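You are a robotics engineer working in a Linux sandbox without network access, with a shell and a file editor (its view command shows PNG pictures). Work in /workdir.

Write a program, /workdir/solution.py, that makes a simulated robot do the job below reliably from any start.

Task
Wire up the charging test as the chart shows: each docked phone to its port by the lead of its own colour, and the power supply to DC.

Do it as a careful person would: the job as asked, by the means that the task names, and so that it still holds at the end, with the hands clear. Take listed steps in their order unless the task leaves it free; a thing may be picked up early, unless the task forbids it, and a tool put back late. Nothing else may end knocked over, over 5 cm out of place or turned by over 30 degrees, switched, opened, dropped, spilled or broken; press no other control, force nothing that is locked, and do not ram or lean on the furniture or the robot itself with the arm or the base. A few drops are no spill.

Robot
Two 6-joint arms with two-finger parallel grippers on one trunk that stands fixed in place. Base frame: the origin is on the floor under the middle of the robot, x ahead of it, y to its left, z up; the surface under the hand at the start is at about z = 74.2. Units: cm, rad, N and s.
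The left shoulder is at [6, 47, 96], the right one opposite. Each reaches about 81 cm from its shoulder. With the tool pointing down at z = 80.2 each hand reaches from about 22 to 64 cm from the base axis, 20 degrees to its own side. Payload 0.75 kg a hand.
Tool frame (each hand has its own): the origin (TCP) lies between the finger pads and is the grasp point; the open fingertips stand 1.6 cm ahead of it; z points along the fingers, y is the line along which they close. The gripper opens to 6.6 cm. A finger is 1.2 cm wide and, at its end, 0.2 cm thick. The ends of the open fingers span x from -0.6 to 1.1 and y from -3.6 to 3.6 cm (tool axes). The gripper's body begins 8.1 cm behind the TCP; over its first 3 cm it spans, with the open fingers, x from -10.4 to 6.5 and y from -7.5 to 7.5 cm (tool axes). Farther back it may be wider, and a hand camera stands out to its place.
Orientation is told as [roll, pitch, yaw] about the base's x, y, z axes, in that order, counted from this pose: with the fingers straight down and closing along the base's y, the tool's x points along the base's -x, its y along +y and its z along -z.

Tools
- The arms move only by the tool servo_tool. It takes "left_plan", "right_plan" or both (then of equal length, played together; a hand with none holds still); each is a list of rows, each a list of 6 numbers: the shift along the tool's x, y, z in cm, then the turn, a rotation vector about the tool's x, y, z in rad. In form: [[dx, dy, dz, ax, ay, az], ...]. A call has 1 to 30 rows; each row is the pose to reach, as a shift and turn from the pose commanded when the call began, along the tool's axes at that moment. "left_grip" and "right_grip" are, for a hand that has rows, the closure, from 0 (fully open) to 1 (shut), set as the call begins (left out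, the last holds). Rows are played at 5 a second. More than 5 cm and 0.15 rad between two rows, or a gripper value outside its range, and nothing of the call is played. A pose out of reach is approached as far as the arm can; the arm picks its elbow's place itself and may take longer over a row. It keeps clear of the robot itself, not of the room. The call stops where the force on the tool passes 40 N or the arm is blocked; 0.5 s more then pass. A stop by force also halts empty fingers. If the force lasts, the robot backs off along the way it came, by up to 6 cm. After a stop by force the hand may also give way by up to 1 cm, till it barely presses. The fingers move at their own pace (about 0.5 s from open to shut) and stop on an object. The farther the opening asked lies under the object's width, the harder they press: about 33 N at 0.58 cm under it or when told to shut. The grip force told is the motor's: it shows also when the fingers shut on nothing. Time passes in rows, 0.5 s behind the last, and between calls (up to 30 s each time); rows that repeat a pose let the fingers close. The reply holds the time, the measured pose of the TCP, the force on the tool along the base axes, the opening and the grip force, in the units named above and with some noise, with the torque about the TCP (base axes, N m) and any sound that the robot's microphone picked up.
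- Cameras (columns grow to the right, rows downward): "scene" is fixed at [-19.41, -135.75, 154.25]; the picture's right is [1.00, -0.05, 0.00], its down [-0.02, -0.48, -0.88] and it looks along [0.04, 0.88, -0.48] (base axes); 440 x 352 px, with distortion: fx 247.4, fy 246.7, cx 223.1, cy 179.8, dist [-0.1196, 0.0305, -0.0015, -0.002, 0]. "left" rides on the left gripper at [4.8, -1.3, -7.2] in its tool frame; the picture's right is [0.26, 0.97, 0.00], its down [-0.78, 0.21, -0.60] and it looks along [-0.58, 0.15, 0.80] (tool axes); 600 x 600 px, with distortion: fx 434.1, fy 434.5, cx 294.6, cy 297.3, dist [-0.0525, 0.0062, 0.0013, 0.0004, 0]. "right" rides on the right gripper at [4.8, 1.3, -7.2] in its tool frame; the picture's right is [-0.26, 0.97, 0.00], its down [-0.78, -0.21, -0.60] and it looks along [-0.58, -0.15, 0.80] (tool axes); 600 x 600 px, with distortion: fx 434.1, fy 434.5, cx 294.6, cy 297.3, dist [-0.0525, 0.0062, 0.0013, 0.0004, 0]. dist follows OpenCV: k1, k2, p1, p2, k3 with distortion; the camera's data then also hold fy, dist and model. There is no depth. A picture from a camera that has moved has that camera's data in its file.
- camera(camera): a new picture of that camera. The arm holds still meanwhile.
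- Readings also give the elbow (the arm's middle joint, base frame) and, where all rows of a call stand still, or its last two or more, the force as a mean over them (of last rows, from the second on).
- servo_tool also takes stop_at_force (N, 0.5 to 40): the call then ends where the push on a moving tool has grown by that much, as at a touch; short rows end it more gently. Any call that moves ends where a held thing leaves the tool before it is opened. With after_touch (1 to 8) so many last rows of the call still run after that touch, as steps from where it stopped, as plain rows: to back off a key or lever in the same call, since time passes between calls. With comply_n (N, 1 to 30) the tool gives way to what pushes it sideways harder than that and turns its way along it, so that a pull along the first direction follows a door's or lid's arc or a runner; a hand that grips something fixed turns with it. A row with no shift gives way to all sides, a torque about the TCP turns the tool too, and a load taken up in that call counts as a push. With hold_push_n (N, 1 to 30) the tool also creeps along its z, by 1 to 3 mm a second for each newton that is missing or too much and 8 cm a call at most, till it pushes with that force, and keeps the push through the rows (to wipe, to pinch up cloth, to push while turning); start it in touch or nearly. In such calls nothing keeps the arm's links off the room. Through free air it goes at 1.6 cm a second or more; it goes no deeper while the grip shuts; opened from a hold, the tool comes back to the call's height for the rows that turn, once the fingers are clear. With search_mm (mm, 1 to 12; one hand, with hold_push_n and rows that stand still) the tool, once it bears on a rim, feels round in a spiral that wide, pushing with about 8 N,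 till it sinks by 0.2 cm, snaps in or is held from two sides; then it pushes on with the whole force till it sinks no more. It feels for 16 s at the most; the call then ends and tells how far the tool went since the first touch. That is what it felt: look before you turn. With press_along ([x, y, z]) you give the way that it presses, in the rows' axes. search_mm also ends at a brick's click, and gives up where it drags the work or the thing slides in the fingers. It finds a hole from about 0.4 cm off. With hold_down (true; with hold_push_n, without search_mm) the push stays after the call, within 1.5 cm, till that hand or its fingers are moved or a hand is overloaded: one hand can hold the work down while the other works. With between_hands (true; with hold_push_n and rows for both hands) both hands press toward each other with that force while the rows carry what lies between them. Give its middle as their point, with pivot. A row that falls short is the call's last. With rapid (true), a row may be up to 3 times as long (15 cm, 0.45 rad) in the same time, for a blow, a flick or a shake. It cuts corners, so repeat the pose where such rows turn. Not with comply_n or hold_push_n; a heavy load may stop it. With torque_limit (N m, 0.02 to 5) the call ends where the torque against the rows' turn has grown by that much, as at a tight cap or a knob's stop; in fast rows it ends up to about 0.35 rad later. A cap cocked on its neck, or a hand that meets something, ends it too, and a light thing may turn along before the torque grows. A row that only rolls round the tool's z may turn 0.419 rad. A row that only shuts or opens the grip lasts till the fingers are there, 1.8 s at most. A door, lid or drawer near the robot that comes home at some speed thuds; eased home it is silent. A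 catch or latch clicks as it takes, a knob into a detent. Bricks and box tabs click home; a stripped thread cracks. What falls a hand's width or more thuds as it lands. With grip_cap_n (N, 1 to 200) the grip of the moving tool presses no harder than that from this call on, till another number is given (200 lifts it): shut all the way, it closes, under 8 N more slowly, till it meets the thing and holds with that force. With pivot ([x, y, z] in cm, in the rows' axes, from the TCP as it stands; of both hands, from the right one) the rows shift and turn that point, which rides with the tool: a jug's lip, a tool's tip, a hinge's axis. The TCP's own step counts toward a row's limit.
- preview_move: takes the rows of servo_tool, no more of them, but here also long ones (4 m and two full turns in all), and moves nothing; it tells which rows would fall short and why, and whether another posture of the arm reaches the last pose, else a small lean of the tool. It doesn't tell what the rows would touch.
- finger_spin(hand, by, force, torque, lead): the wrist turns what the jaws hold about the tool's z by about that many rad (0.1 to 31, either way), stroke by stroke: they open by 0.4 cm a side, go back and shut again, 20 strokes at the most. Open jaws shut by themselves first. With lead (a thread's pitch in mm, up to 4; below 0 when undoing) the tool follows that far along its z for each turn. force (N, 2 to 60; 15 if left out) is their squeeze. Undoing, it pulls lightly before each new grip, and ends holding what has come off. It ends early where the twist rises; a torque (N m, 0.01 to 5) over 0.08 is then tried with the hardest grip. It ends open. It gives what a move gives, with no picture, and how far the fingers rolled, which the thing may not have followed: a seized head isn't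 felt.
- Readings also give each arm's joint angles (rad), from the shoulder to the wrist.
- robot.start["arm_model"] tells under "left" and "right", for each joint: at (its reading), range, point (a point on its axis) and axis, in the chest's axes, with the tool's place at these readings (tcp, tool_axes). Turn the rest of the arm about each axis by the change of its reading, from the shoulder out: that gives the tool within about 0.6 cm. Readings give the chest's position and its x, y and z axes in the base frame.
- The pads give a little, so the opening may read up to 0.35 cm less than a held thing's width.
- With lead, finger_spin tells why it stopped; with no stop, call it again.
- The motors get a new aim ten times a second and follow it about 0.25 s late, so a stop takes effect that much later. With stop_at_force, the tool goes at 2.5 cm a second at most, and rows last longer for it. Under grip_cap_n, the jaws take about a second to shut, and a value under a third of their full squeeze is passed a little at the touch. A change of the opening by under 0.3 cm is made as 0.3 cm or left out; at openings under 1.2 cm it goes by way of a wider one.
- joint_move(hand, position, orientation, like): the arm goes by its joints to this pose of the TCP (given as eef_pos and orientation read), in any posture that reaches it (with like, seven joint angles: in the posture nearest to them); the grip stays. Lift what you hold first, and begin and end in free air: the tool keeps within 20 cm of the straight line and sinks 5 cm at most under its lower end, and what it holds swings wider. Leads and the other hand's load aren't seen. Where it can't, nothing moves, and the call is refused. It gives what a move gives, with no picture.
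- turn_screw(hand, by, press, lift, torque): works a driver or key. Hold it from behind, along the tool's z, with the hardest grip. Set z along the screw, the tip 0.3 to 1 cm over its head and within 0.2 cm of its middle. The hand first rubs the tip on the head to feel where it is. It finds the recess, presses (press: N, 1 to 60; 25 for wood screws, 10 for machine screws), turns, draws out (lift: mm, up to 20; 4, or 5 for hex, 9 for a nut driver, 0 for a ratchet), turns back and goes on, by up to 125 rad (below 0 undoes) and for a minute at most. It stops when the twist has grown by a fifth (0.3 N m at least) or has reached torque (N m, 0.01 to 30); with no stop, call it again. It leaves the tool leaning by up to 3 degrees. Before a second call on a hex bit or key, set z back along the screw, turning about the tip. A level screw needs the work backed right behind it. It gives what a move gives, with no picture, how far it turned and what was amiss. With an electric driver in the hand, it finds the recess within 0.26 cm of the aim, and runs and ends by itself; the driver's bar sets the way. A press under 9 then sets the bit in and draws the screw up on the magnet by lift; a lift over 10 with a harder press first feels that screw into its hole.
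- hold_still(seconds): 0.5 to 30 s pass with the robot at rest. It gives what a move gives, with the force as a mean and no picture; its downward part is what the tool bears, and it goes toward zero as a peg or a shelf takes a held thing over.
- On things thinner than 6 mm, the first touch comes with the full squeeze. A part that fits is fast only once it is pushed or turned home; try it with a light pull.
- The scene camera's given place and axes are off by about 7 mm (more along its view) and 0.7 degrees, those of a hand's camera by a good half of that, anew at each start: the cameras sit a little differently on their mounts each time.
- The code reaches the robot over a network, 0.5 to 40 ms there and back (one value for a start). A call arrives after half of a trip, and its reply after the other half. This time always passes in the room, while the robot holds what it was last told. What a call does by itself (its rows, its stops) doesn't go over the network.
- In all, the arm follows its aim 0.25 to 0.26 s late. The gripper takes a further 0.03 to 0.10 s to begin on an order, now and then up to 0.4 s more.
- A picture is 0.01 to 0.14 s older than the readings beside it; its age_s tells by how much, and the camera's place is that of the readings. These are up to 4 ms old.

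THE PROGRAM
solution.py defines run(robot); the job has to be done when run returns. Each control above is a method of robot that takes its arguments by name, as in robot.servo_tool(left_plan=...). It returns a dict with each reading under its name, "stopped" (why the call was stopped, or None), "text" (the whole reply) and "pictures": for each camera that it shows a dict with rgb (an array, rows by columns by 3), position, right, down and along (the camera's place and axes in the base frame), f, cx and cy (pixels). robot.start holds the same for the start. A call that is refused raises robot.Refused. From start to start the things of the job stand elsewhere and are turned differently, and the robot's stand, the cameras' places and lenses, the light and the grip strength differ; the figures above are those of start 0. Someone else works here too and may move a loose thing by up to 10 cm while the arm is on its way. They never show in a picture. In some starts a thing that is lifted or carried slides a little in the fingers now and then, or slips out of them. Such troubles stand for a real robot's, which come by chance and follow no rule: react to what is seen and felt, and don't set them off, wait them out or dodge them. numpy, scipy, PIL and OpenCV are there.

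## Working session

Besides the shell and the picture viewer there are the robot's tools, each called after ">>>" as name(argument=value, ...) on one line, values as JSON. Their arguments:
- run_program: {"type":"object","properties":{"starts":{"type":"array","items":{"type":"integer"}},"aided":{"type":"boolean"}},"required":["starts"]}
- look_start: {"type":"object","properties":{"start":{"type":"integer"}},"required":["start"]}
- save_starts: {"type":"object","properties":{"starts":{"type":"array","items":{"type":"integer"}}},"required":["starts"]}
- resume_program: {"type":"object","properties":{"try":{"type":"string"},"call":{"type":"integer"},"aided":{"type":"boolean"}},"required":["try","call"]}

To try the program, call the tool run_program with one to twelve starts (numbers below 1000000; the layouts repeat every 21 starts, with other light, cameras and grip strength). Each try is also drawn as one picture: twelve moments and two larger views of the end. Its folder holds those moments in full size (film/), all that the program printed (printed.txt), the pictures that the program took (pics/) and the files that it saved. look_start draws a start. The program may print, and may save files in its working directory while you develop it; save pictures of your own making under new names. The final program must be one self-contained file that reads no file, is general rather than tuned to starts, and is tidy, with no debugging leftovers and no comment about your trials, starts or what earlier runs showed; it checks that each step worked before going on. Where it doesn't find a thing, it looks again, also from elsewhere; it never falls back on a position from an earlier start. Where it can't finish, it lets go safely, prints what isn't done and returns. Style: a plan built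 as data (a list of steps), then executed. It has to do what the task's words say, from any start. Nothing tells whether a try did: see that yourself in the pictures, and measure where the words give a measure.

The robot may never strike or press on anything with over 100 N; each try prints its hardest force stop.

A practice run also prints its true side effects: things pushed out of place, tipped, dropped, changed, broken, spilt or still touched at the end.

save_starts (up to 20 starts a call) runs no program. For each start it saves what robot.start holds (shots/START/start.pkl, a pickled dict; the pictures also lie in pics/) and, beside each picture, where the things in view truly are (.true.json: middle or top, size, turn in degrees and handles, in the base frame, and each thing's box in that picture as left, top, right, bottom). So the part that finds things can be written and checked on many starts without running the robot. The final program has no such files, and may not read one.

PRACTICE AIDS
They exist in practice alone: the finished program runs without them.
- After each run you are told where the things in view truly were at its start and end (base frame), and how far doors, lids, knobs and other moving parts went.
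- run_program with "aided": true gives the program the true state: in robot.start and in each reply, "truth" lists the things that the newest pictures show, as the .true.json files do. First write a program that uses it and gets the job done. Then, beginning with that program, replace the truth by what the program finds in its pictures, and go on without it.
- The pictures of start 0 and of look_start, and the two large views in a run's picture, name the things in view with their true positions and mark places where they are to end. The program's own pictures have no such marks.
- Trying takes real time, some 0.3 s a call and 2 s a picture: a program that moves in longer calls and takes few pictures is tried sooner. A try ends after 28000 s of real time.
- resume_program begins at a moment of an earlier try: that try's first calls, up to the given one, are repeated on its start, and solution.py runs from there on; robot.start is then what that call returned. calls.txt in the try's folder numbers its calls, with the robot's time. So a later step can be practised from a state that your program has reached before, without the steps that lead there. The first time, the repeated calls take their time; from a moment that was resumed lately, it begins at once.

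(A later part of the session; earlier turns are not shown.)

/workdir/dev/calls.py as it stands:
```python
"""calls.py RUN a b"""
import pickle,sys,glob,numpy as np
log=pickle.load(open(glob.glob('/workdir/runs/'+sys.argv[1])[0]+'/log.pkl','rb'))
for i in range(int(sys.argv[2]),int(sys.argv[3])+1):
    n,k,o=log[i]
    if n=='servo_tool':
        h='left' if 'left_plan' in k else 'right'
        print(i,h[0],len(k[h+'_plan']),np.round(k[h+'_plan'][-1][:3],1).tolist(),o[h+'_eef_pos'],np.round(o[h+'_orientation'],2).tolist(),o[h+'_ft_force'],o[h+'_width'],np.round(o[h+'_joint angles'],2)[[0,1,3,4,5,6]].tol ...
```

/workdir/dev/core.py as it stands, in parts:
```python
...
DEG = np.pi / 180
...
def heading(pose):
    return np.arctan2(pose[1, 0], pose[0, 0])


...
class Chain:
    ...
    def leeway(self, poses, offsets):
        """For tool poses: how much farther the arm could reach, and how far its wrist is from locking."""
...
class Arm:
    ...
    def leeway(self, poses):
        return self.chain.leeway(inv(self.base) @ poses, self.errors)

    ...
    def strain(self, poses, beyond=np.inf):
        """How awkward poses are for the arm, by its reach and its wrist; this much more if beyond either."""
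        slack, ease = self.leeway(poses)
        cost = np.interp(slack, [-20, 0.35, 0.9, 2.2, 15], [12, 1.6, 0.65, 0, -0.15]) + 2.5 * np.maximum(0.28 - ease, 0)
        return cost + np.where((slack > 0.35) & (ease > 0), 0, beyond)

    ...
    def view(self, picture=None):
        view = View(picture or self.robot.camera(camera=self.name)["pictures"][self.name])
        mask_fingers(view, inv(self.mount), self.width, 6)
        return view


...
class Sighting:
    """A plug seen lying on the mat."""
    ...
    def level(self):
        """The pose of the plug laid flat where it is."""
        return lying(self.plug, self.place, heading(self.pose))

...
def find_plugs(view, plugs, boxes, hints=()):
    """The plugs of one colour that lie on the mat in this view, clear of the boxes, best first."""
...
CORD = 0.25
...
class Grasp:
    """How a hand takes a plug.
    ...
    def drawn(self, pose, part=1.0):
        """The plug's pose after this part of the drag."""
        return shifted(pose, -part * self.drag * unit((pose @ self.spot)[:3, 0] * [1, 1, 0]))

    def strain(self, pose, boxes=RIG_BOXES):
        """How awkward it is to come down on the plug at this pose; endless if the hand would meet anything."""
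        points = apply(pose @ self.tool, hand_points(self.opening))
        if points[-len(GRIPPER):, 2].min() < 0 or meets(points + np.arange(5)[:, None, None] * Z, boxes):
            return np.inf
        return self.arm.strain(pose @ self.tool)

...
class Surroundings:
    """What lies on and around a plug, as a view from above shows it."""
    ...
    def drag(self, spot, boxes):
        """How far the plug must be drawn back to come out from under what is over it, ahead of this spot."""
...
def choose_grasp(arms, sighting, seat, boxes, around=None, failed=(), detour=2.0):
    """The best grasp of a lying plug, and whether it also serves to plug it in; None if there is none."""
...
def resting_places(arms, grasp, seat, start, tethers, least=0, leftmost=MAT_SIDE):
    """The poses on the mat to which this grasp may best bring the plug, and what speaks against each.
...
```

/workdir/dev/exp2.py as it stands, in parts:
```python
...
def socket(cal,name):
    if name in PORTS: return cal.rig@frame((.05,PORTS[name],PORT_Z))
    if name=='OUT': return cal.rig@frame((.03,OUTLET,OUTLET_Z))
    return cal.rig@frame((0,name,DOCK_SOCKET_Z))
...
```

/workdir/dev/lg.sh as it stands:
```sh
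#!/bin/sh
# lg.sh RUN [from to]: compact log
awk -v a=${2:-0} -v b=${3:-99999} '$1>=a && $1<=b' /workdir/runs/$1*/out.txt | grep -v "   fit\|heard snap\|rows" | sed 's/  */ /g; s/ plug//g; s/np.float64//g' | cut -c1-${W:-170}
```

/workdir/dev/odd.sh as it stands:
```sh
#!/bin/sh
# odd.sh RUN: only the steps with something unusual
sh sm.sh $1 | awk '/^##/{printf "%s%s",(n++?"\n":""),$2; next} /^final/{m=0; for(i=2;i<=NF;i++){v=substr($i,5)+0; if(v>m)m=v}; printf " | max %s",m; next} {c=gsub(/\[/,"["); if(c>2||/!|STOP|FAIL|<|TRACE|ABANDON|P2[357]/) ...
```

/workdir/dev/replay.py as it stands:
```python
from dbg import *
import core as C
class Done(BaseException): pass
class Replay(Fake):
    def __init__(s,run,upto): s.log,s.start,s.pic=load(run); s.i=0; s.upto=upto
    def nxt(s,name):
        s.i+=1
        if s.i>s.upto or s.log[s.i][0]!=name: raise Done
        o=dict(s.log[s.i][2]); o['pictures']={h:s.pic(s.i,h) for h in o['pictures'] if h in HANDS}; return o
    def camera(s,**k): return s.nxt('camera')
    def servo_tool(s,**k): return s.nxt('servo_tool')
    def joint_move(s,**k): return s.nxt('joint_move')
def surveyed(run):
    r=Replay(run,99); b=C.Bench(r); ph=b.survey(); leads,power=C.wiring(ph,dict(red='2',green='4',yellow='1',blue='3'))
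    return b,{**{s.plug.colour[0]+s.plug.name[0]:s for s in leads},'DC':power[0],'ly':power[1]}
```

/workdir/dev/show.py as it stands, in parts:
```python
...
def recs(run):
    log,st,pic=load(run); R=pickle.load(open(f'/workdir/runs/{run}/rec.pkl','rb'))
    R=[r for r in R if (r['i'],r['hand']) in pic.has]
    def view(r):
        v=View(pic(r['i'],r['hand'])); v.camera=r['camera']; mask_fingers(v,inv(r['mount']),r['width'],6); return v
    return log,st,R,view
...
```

```bash
cd /workdir/dev && sh odd.sh 034 | cut -c1-300; sh sm.sh 034_start56 | head -12 | cut -c1-300; sh lg.sh 034_start56 415 447 | grep -v "seen [ygb]"; RAW=1 python3 show.py 034_start56 3 480 420-447
```

```text
034_start40 | max 0.24
034_start41
   350 red.slim: [l30 drag3 -2,23,13] <pop@361> P15 ?gre.w0.23@395 | max 0.22
034_start43
   292 gre.slim: [l30 -17,21,79] pFAIL P15 | max 0.15
034_start44
   178 yel.slim: [l10 cord-4 drag9 -12,19,14]>-25,14,-3 [l30 -20,14,1]>-17,-16,-59 [r30 -17,-16,-64] P15 | max 0.14
034_start49
   366 red.slim: [l30 drag3 -2,23,14] <pop@379> P12
   448 bla.roun: [r30 -9,-35,-58] P25 | max 0.16
034_start54
   341 gre.slim: [l22 -21,24,92]>-15,9,-5 [l46 s0.2 -15,9,-5] pFAIL P21-2 ?red.s0.81@417 ?red.s0.63@419 ?red.s1.86@421
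   426 red.slim: [l36 drag3 -2,23,12] <pop@435> P15
   507 bla.roun: [r22 -7,-32,-42] a! P21 | max 0.16
034_start55
   86 yel.slim: [l30 -16,8,-21]>-14,-2,-43 [r30 -14,-2,-44] a! P17 | max 0.18
034_start56
   142 blu.wide: [l30 g -8,-9,-73] STOP@154 ABANDON !!156:the left arm was stopped on its way [l30 s0.2 g -7,-8,-59] P19
   193 yel.slim: [l0 cord-5 drag10 -6,21,-6]>-19,26,1 [l3 -13,26,5]>-9,-8,-60 [l36 -9,-8,-72] P15
   330 gre.wide: [l0 cord-2 drag7 -5,24,13] <pop@346>>-11,27,23 [l30 g -10,29,59] P19
   401 red.slim: [l0 cord-5 -12,11,147]>-11,10,55 [l3 -14,11,157] ABANDON>-13,11,157 !!444:it has slid too far in the fingers !!447:no hand can get at it
   460 red.slim: !!463:no hand can get at it
   476 red.slim: !!479:no hand can get at it
   600 red.slim: !!603:no hand can get at it
   618 red.slim: !!621:no hand can get at it
   636 red.slim: !!639:no hand can get at it !!655:red slim plug into the red phone | max 0.18
034_start57
   323 gre.wide: [l3 g -12,25,-32]>-18,-4,-75 [r17 -18,-4,-81]>-14,-14,-75 [r30 -14,-14,-88] P15 | max 0.17
034_start58
   356 red.slim: [l30 -9,-5,-42] <pop@368> P15
   439 yel.slim: [l30 -8,15,-8]>-13,-6,-66 [l22 -13,2,-63]>-13,-7,-73 [l22 -13,2,-65]>-13,-7,-75 [r3 -13,0,-71] P19 ?gre.w0.23@552 | max 0.22
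034_start59 | max 0.18
034_start60
   202 yel.wide: [l30 -10,7,59] a! P15 | max 0.16
## 034_start56 655 calls
18 blu.slim: [l30 -10,-2,12]>-15,-19,-56 [r30 -15,-19,-63] P15
71 red.slim: [l30 -4,5,26] P15
107 red.wide: [l30 -7,-5,15] P15
142 blu.wide: [l30 g -8,-9,-73] STOP@154 ABANDON !!156:the left arm was stopped on its way [l30 s0.2 g -7,-8,-59] P19
193 yel.slim: [l0 cord-5 drag10 -6,21,-6]>-19,26,1 [l3 -13,26,5]>-9,-8,-60 [l36 -9,-8,-72] P15
262 yel.wide: [l30 -7,9,8] P15
296 gre.slim: [l12 -4,33,-3] P15
330 gre.wide: [l0 cord-2 drag7 -5,24,13] <pop@346>>-11,27,23 [l30 g -10,29,59] P19
401 red.slim: [l0 cord-5 -12,11,147]>-11,10,55 [l3 -14,11,157] ABANDON>-13,11,157 !!444:it has slid too far in the fingers !!447:no hand can get at it
460 red.slim: !!463:no hand can get at it
476 red.slim: !!479:no hand can get at it
 416 gripped 0.14 [ 0.09 -0.23 -0.36 0.47 -1.1 0.2 ]
 416 lower [-10.83 10.07 1.65] [ 0. 0. 54.95] 0.14
 422 seen red slim -13.5 11.2 157 (0.53)
 422 pick left tilt 3 spot [0.6 0. ] gap 0.7 drag 0.0 [-13.51 11.16 0.38 -0.22 -0.72 156.92]
 431 gripped 1.19 [-0.18 0.1 0.1 -0.44 -5.88 0.1 ]
 438 ABANDON 1.18
 439 lower [-12.6 10.77 1.69] [ 0. -3. 156.94] 1.18
 444 !! red slim into the red phone: it has slid too far in the fingers
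 447 seen red slim -11.4 10.5 129 (0.84)
 447 !! red slim into the red phone: no hand can get at it
[422, 425, 427, 432, 435, 438, 447]
```

```bash
cd /workdir/dev && sh lg.sh 034_start56 400 415 | grep -v "seen [ygb]"; python3 show.py 034_start56 3 480 332-334 403-405 422 438 447
```

```text
 401 seat yellow slim [-0.03 0.05 0.02] 0.75
 401 seat blue slim [-0.02 0.17 -0.02] 0.75
 401 == STEP red slim into the red phone
 404 seen red slim -12.2 10.9 146 (0.39)
 406 seen red slim -12.2 10.9 147 (0.97)
 408 seen red slim -12.2 10.9 147 (0.96)
 410 pick left tilt 0 spot [-5.24 0.49] gap 0.45 drag 0.0 [-12.16 10.86 0.38 0.59 -0.73 146.59]
[332, 334, 404, 422, 438, 447]
```

View /workdir/dev/z.png

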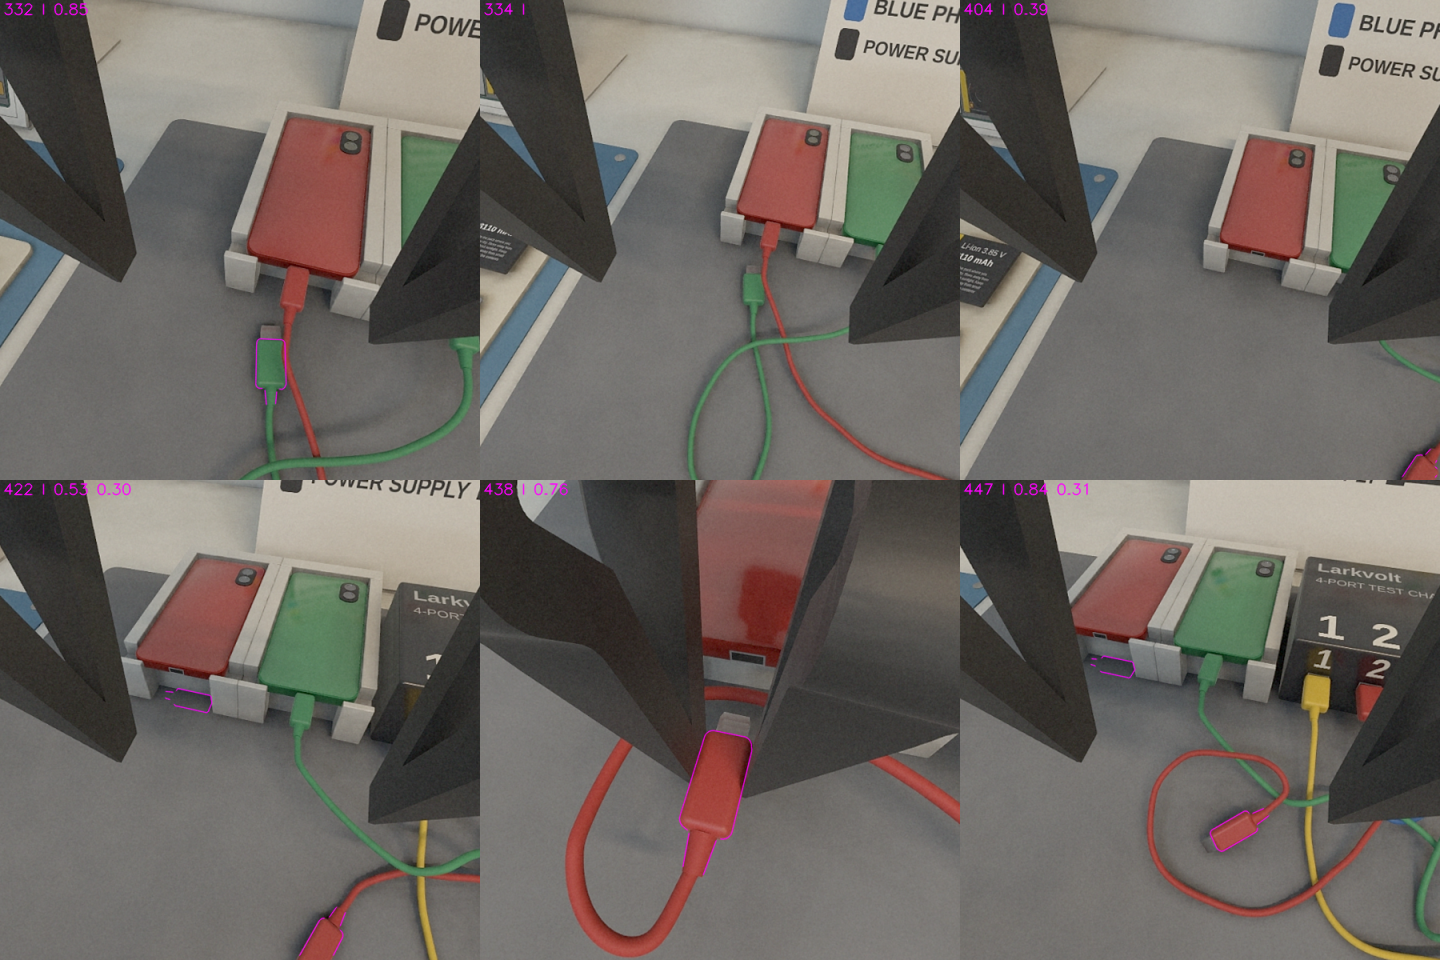

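```bash
cd /workdir/dev && python3 calls.py 034_start56 340 348; python3 calls.py 034_start56 152 156; cat > t32.py <<'E'
from replay import *
from show import recs
import core as C
run='034_start56'; b,S=surveyed(run); log,st,R,view=recs(run); l=S['rs']; b.home=[v for k,v in S.items() if k not in('rs','DC','ly')]
for i in (408,422,447):
    v=view([r for r in R if r['i']==i][0]); s=find_plugs(v,[l.plug],b.boxes)[0]; A=Surroundings(v,s)
    print(i,s.place,heading(s.pose)/DEG)
    if len(sys.argv)>1:
      for k in range(1,18,2):
        g=Grasp(b.arms[0],l.plug,0,A.lead[k],CORD,.45); g.drag=A.drag(g.spot,b.boxes); T=s.level@g.spot
        print('  ',k,T[:2,3],round(heading(T)/DEG),'drag %.1f'%g.drag,np.round(b.arms[0].leeway(s.level@g.tool),2),[round(float(g.strain(g.drawn(s.level,p),b.boxes)),1) for p in (0,.5,1)])
    for _ in range(3):
        o=choose_grasp(b.arms,s,l.seat,b.boxes,A)
        if not o: print('  none'); break
        g,d=o; print('  ->',g.arm.name,round(g.tilt/DEG),g.spot[:2,3],round(heading(g.spot)/DEG),g.drag,d)
        if d: break
        P,c=resting_places(b.arms,g,l.seat,g.drawn(s.level),[S['rw'].socket[:3,3]]); print('   ',['%.0f,%.0f,%.0f:%.1f'%(*P[i][:2,3],heading(P[i])/DEG,c[i]) for i in (0,3,10,30,100)]); s=Sighting(l.plug,P[0],1); A=None
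E
python3 t32.py v
```

```text
340 l 1 [-0.0, 0.0, -0.1] [43.76, 37.01, 76.05] [-0.02, -0.02, 0.22] [-2.0, -1.0, 14.6] 1.41   
341 l 1 [-0.0, 0.0, -0.1] [43.75, 37.02, 76.06] [-0.02, -0.02, 0.22] [-0.3, 0.3, 13.6] 1.43   
342 l 1 [-0.0, 0.0, -0.1] [43.73, 37.04, 76.09] [-0.02, -0.02, 0.22] [1.9, -0.9, 9.2] 1.47   
343 l 4 [0.0, 0.0, 0.0] [43.74, 36.81, 76.12] [-0.02, -0.02, 0.22] [1.0, -2.5, 6.7] 0.27   
344 l 2 [1.8, -0.0, -0.1] [42.99, 37.08, 76.27] [-0.02, -0.04, 0.22] [12.0, -1.4, 4.5] 0.25   
345 l 2 [1.8, -0.0, -0.1] [42.34, 37.07, 76.88] [-0.04, -0.07, 0.24] [19.3, 0.0, 4.3] 0.25   
346 l 2 [1.8, -0.0, -0.1] [39.01, 36.39, 76.14] [-0.01, -0.02, 0.23] [7.2, -0.9, 3.2] 0.25  pop 
347 l 2 [1.8, -0.0, -0.1] [37.06, 35.95, 76.13] [-0.01, -0.02, 0.23] [7.1, -0.7, 2.4] 0.25   
348 l 6 [-0.0, 0.1, -6.3] [35.74, 36.1, 81.58] [0.0, 0.01, 0.22] [-0.2, 0.8, -4.1] 0.25   
152 l 5 [-2.5, 0.0, -4.2] [43.51, 5.29, 79.49] [0.0, -0.52, -1.22] [2.8, -4.1, -3.1] 1.6   
154 l 15 [6.2, 3.2, -4.8] [43.92, 10.3, 81.39] [-0.04, -0.52, -0.42] [-2.5, 2.0, 0.2] 0.0   stopped in row 9 (le
155 l 4 [0.0, 0.0, 0.0] [43.93, 10.29, 81.4] [-0.04, -0.52, -0.42] [0.9, -0.4, -0.9] 0.8   
156 l 7 [-2.3, -0.1, -7.9] [42.45, 11.24, 88.81] [-0.04, -0.52, -0.42] [2.7, -2.9, -0.9] 0.8   
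408 [-12.16  10.86   0.39] 146.5901675890228
   1 [-10.25   9.6 ] 147 drag 0.0 [16.82 -0.17] [inf, inf, inf]
   3 [-9.44  9.01] 144 drag 0.0 [15.88 -0.22] [inf, inf, inf]
   5 [-8.7   8.34] 135 drag 0.0 [14.94 -0.12] [inf, inf, inf]
   7 [-8.07  7.57] 127 drag 0.0 [14.01  0.03] [0.5, 0.5, 0.5]
   9 [-7.51  6.74] 124 drag 10.6 [13.1   0.07] [inf, inf, inf]
   11 [-7.    5.88] 121 drag 11.5 [12.2   0.11] [inf, inf, inf]
   13 [-6.44  5.04] 124 drag 12.4 [11.28  0.06] [inf, inf, inf]
   15 [-5.89  4.21] 124 drag 13.3 [10.35  0.05] [inf, inf, inf]
   17 [-5.34  3.38] 124 drag 14.2 [9.42 0.04] [inf, inf, inf]
  -> left 0 [-5.24  0.49] -20 0.0 False
    ['-12,11,75:0.4', '-13,11,75:0.6', '-12,9,75:0.7', '-11,8,75:1.0', '-10,17,75:1.5']
  -> left 30 [0.6 0. ] 0 0.0 True
422 [-13.51  11.16   0.38] 156.92453377656574
   1 [-11.42  10.21] 154 drag 0.0 [18.03 -0.03] [inf, inf, inf]
   3 [-10.55   9.71] 148 drag 0.0 [17.11 -0.13] [inf, inf, inf]
   5 [-9.79  9.06] 137 drag 0.0 [16.18 -0.15] [inf, inf, inf]
   7 [-9.21  8.25] 123 drag 0.0 [15.27  0.09] [0.3, 0.3, 0.3]
   9 [-8.83  7.33] 111 drag 10.2 [14.44  0.28] [-0.1, inf, inf]
   11 [-8.54  6.37] 105 drag 10.8 [13.65  0.37] [-0.1, inf, inf]
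   13 [-8.33  5.39] 100 drag 11.4 [12.89  0.46] [-0.1, inf, inf]
   15 [-8.23  4.4 ] 97 drag 11.9 [12.2   0.49] [-0.1, inf, -0.0]
   17 [-8.07  3.41] 100 drag 12.4 [11.44  0.43] [-0.1, inf, 0.4]
  -> left 3 [0.6 0. ] 0 0.0 True
447 [-11.35  10.5    0.95] 129.2224169416723
   1 [-9.73  8.91] 146 drag 0.0 [16.04 -0.16] [inf, inf, inf]
   3 [-8.87  8.39] 149 drag 7.6 [15.1  -0.12] [inf, inf, inf]
   5 [-7.98  7.95] 155 drag 8.5 [14.17 -0.02] [inf, inf, inf]
   7 [-7.02  7.67] 166 drag 9.3 [13.28  0.17] [0.1, inf, inf]
   9 [-6.06  7.39] 164 drag 10.2 [12.38  0.11] [inf, inf, inf]
   11 [-5.1  7.1] 164 drag 11.0 [11.47  0.11] [inf, inf, inf]
   13 [-4.14  6.82] 164 drag 11.8 [10.56  0.1 ] [inf, inf, inf]
   15 [-3.19  6.51] 164 drag 12.6 [9.64 0.09] [inf, inf, inf]
   17 [-2.21  6.3 ] 169 drag 13.4 [8.74 0.19] [inf, inf, inf]
  none
```

```bash
cd /workdir/dev && wc -l src/*.py && cat src/8_ways.py
```

```text
  103 src/1_geometry.py
  222 src/2_pictures.py
  126 src/3_shapes.py
  245 src/4_arm.py
   91 src/5_calibration.py
  286 src/6_plugs.py
   73 src/7_chart.py
  254 src/8_ways.py
  595 src/9_job.py
 1995 total
# --------------------------------------------------------- ways to take a plug

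FINGER_END = 1.647
CORD = 0.25
MAT_FRONT, MAT_SIDE = -25, 39
SLACK_LEAD, TAUT_LEAD = 20, 35
BODY_TILTS, BODY_SPOTS = (30, 36, 22, 41, 17, 12, 46, 3), (0.6, 0.9, 0.2, -0.2)
CORD_TILTS, CORD_ROLLS = (10, 0, 20, 32), (0, 22, -22)
GRIPPER = np.vstack([grid(np.linspace(-10.4, 6.5, 9), np.linspace(-7.5, 7.5, 9), [-8.1]),
                     grid([4, 6.5], [-3, 0, 3], [-5.5])])


def hand_points(opening):
    """Points on the tapered fingers and on the gripper's body, in tool axes."""
    back, along, out, side = grid(np.arange(0, 7, 0.6), np.linspace(0, 1, 5), [0, 0.5, 1], [1, -1]).T
    fingers = np.c_[along - 0.15 + back * (0.56 * along - 0.35),
                    side * (opening / 2 + out * (0.2 + 0.41 * back)),
                    FINGER_END - back]
    return np.vstack([fingers, GRIPPER])


def meets(points, boxes):
    points = np.reshape(points, (-1, 1, 3))
    return ((points > boxes[:, 0] - 0.2) & (points < boxes[:, 1] + 0.2)).all(2).any()


@dataclass
class Grasp:
    """How a hand takes a plug.

    The spot, in the plug's axes, is where the fingers' front corners come. They close on
    something of this half width, from this gap, and draw it back by drag before lifting.
    """
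    arm: Arm
    plug: Plug
    tilt: float
    spot: np.ndarray
    half: float
    gap: float
    drag: float = 0.0

    @property
    def by_body(self):
        return self.half > CORD

    @property
    def opening(self):
        return 2 * (self.half + self.gap)

    @property
    def tool(self):
        """The tool's pose in the plug's axes."""
        height = FINGER_END * np.cos(self.tilt) + 0.95 * np.sin(self.tilt) - self.plug.kind.half[2]
        return self.spot @ tool_pose((-1.6 * np.sin(self.tilt), 0, height), (0, -self.tilt, 0))

    def likeness(self, other):
        same_spot = np.allclose(self.spot, other.spot, atol=0.2)
        return 1.2 * (self.by_body == other.by_body) + 0.3 * (self.arm is other.arm) + 0.5 * same_spot

    def pose_of(self, sighting):
        """The plug's pose that this grasp goes by."""
        return sighting.stance if self.by_body else sighting.level

    def suited_to(self, sighting, boxes):
        """The tool's pose that follows the plug's pitch and roll as far as it can, and the way to come from."""
        roll = sighting.roll if 0.15 < abs(sighting.roll) < 1.3 else 0.0
        rolls = np.linspace(np.clip(roll, -0.75, 0.75), 0, 9)
        flat = frame(sighting.place, heading(sighting.pose) * Z)
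        poses = [pose @ frame(turn=roll * X) for roll in rolls for pose in (sighting.stance, flat)]
        pose = next((pose for pose in poses if self.strain(pose, boxes) < np.inf), flat)
        tool = pose @ frame(np.clip(2 * pose[2, 1], -1, 1) * (self.gap - 0.3) * Y) @ self.tool
        lowest = apply(tool, hand_points(self.opening))[:, 2].min()
        return shifted(tool, max(-lowest, 0) * Z), unit(np.cross(flat[:3, 0], pose[:3, 1]))

    def drawn(self, pose, part=1.0):
        """The plug's pose after this part of the drag."""
        return shifted(pose, -part * self.drag * unit((pose @ self.spot)[:3, 0] * [1, 1, 0]))

    def strain(self, pose, boxes=RIG_BOXES):
        """How awkward it is to come down on the plug at this pose; endless if the hand would meet anything."""
        points = apply(pose @ self.tool, hand_points(self.opening))
        if points[-len(GRIPPER):, 2].min() < 0 or meets(points + np.arange(5)[:, None, None] * Z, boxes):
            return np.inf
        return self.arm.strain(pose @ self.tool)

    def plugging_strain(self, seat):
        return max(self.strain(shifted(seat, 0.15 * X)), self.arm.strain(shifted(seat, -3 * X) @ self.tool))


def body_holds(plug, gaps=(0.7, 0.35)):
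    """Each (spot, half width, gap) for taking a plug by its body, with what speaks against it."""
    return [((frame(along * X), plug.kind.half[1], gap), abs(along - 0.6) + (0.7 - gap))
            for along in BODY_SPOTS for gap in gaps]


def clutter_in(view):
    """How surely each pixel shows a lead; what the fingers hide counts a little."""
    black = cv2.morphologyEx(lead_mask(view, "black"), cv2.MORPH_OPEN, np.ones((3, 3)))
    return np.where(view.clear > 0, np.maximum(view.coloured(), black), np.float32(0.07))


class Surroundings:
    """What lies on and around a plug, as a view from above shows it."""

    def __init__(self, view, sighting):
        self.view, self.plug, self.pose = view, sighting.plug, sighting.level
        self.lead, self.lead_shows = trace_lead(view, sighting)
        to_camera = inv(view.camera) @ sighting.pose

        def filled(*clouds):
            image = np.zeros(view.clear.shape, np.uint8)
            for cloud in clouds:
                corners = np.int32(np.round(view.pixels(apply(to_camera, cloud))))
                cv2.fillConvexPoly(image, cv2.convexHull(corners), 1)
            return image > 0

        cord = [apply(spot, grid([-0.4, 0.4], [-0.35, 0.35], [-0.35, 0])) for spot in self.lead]
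        tip = apply(self.plug.nose, grid([-1, 0.3], np.array([-1, 1]) * (self.plug.kind.blade + 0.2), [-0.4, 0.2]))
        own = filled(self.plug.body * 1.15, self.plug.sleeve * [1, 1.3, 1.3], tip, *cord)
        foreign = cv2.erode(view.foreign(self.plug.colour), np.ones((2, 2)))
        self.clutter = np.where(own, foreign, clutter_in(view))
        alike = lead_mask(view, self.plug.colour) * view.clear > 0.5
        touching = np.uint8(alike & ~own & filled(self.plug.body * [1.9, 1.8, 1.5]))
        touching = cv2.findNonZero(cv2.erode(touching, np.ones((4, 4))))
        if touching is not None:
            cv2.fillConvexPoly(self.clutter, cv2.convexHull(touching), 1)

    def clutter_at(self, points):
        return self.view.at(self.clutter, apply(self.pose, points))

    def hindrance(self, spot, half, gap):
        """How much lies where the fingers would come down, and how much would be caught between them."""
        lengthwise, crosswise = np.linspace(-1.8, 0.2, 11), np.linspace(-1, 1, 17)
        weights = np.where(lengthwise > -1.1, 1, 0.3)

        def blocked(reach):
            points = apply(spot, grid(lengthwise, reach * crosswise, [0]))
            widths = 2 * reach * self.clutter_at(points).reshape(len(lengthwise), -1).mean(1)
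            return weights * ramp(widths, 0.06, 0.4)

        wide, narrow = blocked(half + gap + 0.2), blocked(half)
        return 4 * wide.max() + 4 * wide.mean() + 4 * narrow.mean()

    def drag(self, spot, boxes):
        """How far the plug must be drawn back to come out from under what is over it, ahead of this spot."""
        nose = self.plug.nose[0, 3]
        line = [(x, 0, 0) for x in np.arange(-1.4, nose, 0.2)] + [pose[:3, 3] for pose in self.lead]
        line = np.array([point for point in line if point[0] > spot[0, 3] - 0.5])
        points = line[:, None] + np.linspace(-1, 1, 9)[:, None] * (self.plug.kind.half[1] + 0.2) * Y
        if self.clutter_at(points).mean(1).max() < 0.2 and not meets(apply(self.pose, points) + 2.7 * Z, boxes):
            return 0.0
        return min(nose - spot[0, 3] + 2.5, max((self.pose @ spot)[0, 3] - MAT_FRONT, 2))

    def holds(self):
        """Each (spot, half width, gap) at which the plug can be taken, with what speaks against it."""
        holds = body_holds(self.plug)
        for index, roll in itertools.product(range(1, len(self.lead) - 2), CORD_ROLLS):
            cost = 1 + 0.1 * index + 0.08 * abs(roll) + 4 * (1 - self.lead_shows[index:index + 3].mean())
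            holds.append(((self.lead[index] @ frame(turn=roll * DEG * X), CORD, 0.45), cost))
        return [(hold, cost + self.hindrance(*hold)) for hold, cost in holds]


def plugging_grasps(arms, plug, seat):
    """For each arm and tilt that allow it, the best grasp for putting the plug into its seat, and its cost."""
    found = []
    for arm, (rank, tilt) in itertools.product(arms, enumerate(BODY_TILTS)):
        grasps = [(Grasp(arm, plug, tilt * DEG, *hold), cost) for hold, cost in body_holds(plug, [0.7])]
        costs = [cost + 0.3 * rank + grasp.plugging_strain(seat) for grasp, cost in grasps]
        if min(costs) < np.inf:
            found.append((grasps[np.argmin(costs)][0], min(costs)))
    return found


def choose_grasp(arms, sighting, seat, boxes, around=None, failed=(), detour=2.0):
    """The best grasp of a lying plug, and whether it also serves to plug it in; None if there is none."""
    plug = sighting.plug
    holds = around.holds() if around else body_holds(plug, [0.7])
    takers = plugging_grasps(arms, plug, seat)
    able = [grasp.arm for grasp, _ in takers]
    detour += min((cost for _, cost in takers), default=0)
    options = []
    for (hold, cost), arm in itertools.product(holds, arms):
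        for rank, tilt in enumerate(BODY_TILTS if hold[1] > CORD else CORD_TILTS):
            grasp = Grasp(arm, plug, tilt * DEG, *hold)
            own = cost + sum(grasp.likeness(old) for old in failed)
            handing_on = 0 if arm in able else 1.2 if grasp.by_body else 2.0
            options.append((own + 0.12 * rank + detour + handing_on, grasp, False))
            if grasp.by_body and arm in able:
                options.append((own + 0.3 * rank, grasp, True))
    best, chosen = np.inf, None
    for cost, grasp, direct in sorted(options, key=lambda option: option[0]):
        pose = grasp.pose_of(sighting)
        if cost - 0.3 < best and grasp.arm.strain(pose @ grasp.tool) < np.inf:
            grasp.drag = around.drag(grasp.spot, boxes) if around else 0.0
            parts = (0, 0.5, 1) if grasp.drag else (0,)
            cost += max(grasp.strain(grasp.drawn(pose, part), boxes) for part in parts)
            cost += grasp.plugging_strain(seat) if direct else 0
            if cost < best:
                best, chosen = cost, (grasp, direct)
    return chosen


def level_poses(places, yaws):
    poses = np.tile(np.eye(4), (len(places), 1, 1))
    poses[:, :3, :3], poses[:, :3, 3] = Rotation.from_rotvec(yaws[:, None] * Z).as_matrix(), places
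    return poses


def prospects(arms, plug, seat, start):
    """Places on the mat, how the plug would head if brought to each, and how ill that suits plugging it in.

    Let go, a plug swings into line with its stiff lead.
    """
    places = grid(np.arange(-21, -8), np.arange(1 - MAT_SIDE, MAT_SIDE), [plug.kind.half[2]])
    away = places - apply(start, -15 * X)
    swung = np.arctan2(away[:, 1], away[:, 0])
    takers = plugging_grasps(arms, plug, seat)
    if not takers:
        raise Hopeless("neither hand reaches the socket")
    ways = np.array([level_poses(places, swung + turn * DEG) for turn in (-20, -7, 7, 20)])
    strains = [taker.arm.strain(ways @ taker.tool, 2.5) + 0.5 * cost for taker, cost in takers]
    unfit = 1.2 * np.min(strains, axis=0).mean(0) + 0.5 * np.maximum(np.abs(swung) - 1, 0)
    return places, swung, unfit + 0.15 * np.maximum(13 - np.linalg.norm(away, axis=1), 0)


def handover(arms, sighting, seat):
    """Where a plug will have to be set down on the way to its seat; None if one hand can do it all."""
    takers = plugging_grasps(arms, sighting.plug, seat)
    costs = np.array([(cost, taker.arm.strain(sighting.level @ taker.tool)) for taker, cost in takers])
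    if not takers or costs.sum(1).min() < costs[:, 0].min() + 1.5:
        return None
    places, _, unfit = prospects(arms, sighting.plug, seat, sighting.level)
    return places[np.argmin(unfit + 0.04 * np.linalg.norm(places - sighting.place, axis=1))]


def resting_places(arms, grasp, seat, start, tethers, least=0, leftmost=MAT_SIDE):
    """The poses on the mat to which this grasp may best bring the plug, and what speaks against each.

    It is to move at least so far, and to end no farther left than leftmost.
    A tether is where the lead's other end is fast. Far from it, a looped lead twists the plug onto its edge.
    """
    places, swung, unfit = prospects(arms, grasp.plug, seat, start)
    poses = level_poses(places, np.clip(swung, -75 * DEG, 75 * DEG))
    far = np.linalg.norm(places - start[:3, 3], axis=1)
    costs = unfit + 0.04 * far if grasp.by_body else 0.1 * unfit + 0.2 * far
    costs += 0.3 * grasp.arm.strain(poses @ grasp.tool) + np.maximum(least - far, 0)
    costs += 0.2 * np.maximum(np.abs(places[:, 1]) + 9 - MAT_SIDE, 0) + np.maximum(places[:, 1] - leftmost, 0)
    for tether in tethers:
        spans = np.linalg.norm(places - tether, axis=1)
        costs += 0.12 * np.maximum(spans - SLACK_LEAD, 0) + 2 * np.maximum(spans - TAUT_LEAD, 0)
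    best = np.argsort(costs)[:130]
    return poses[best], costs[best]
```

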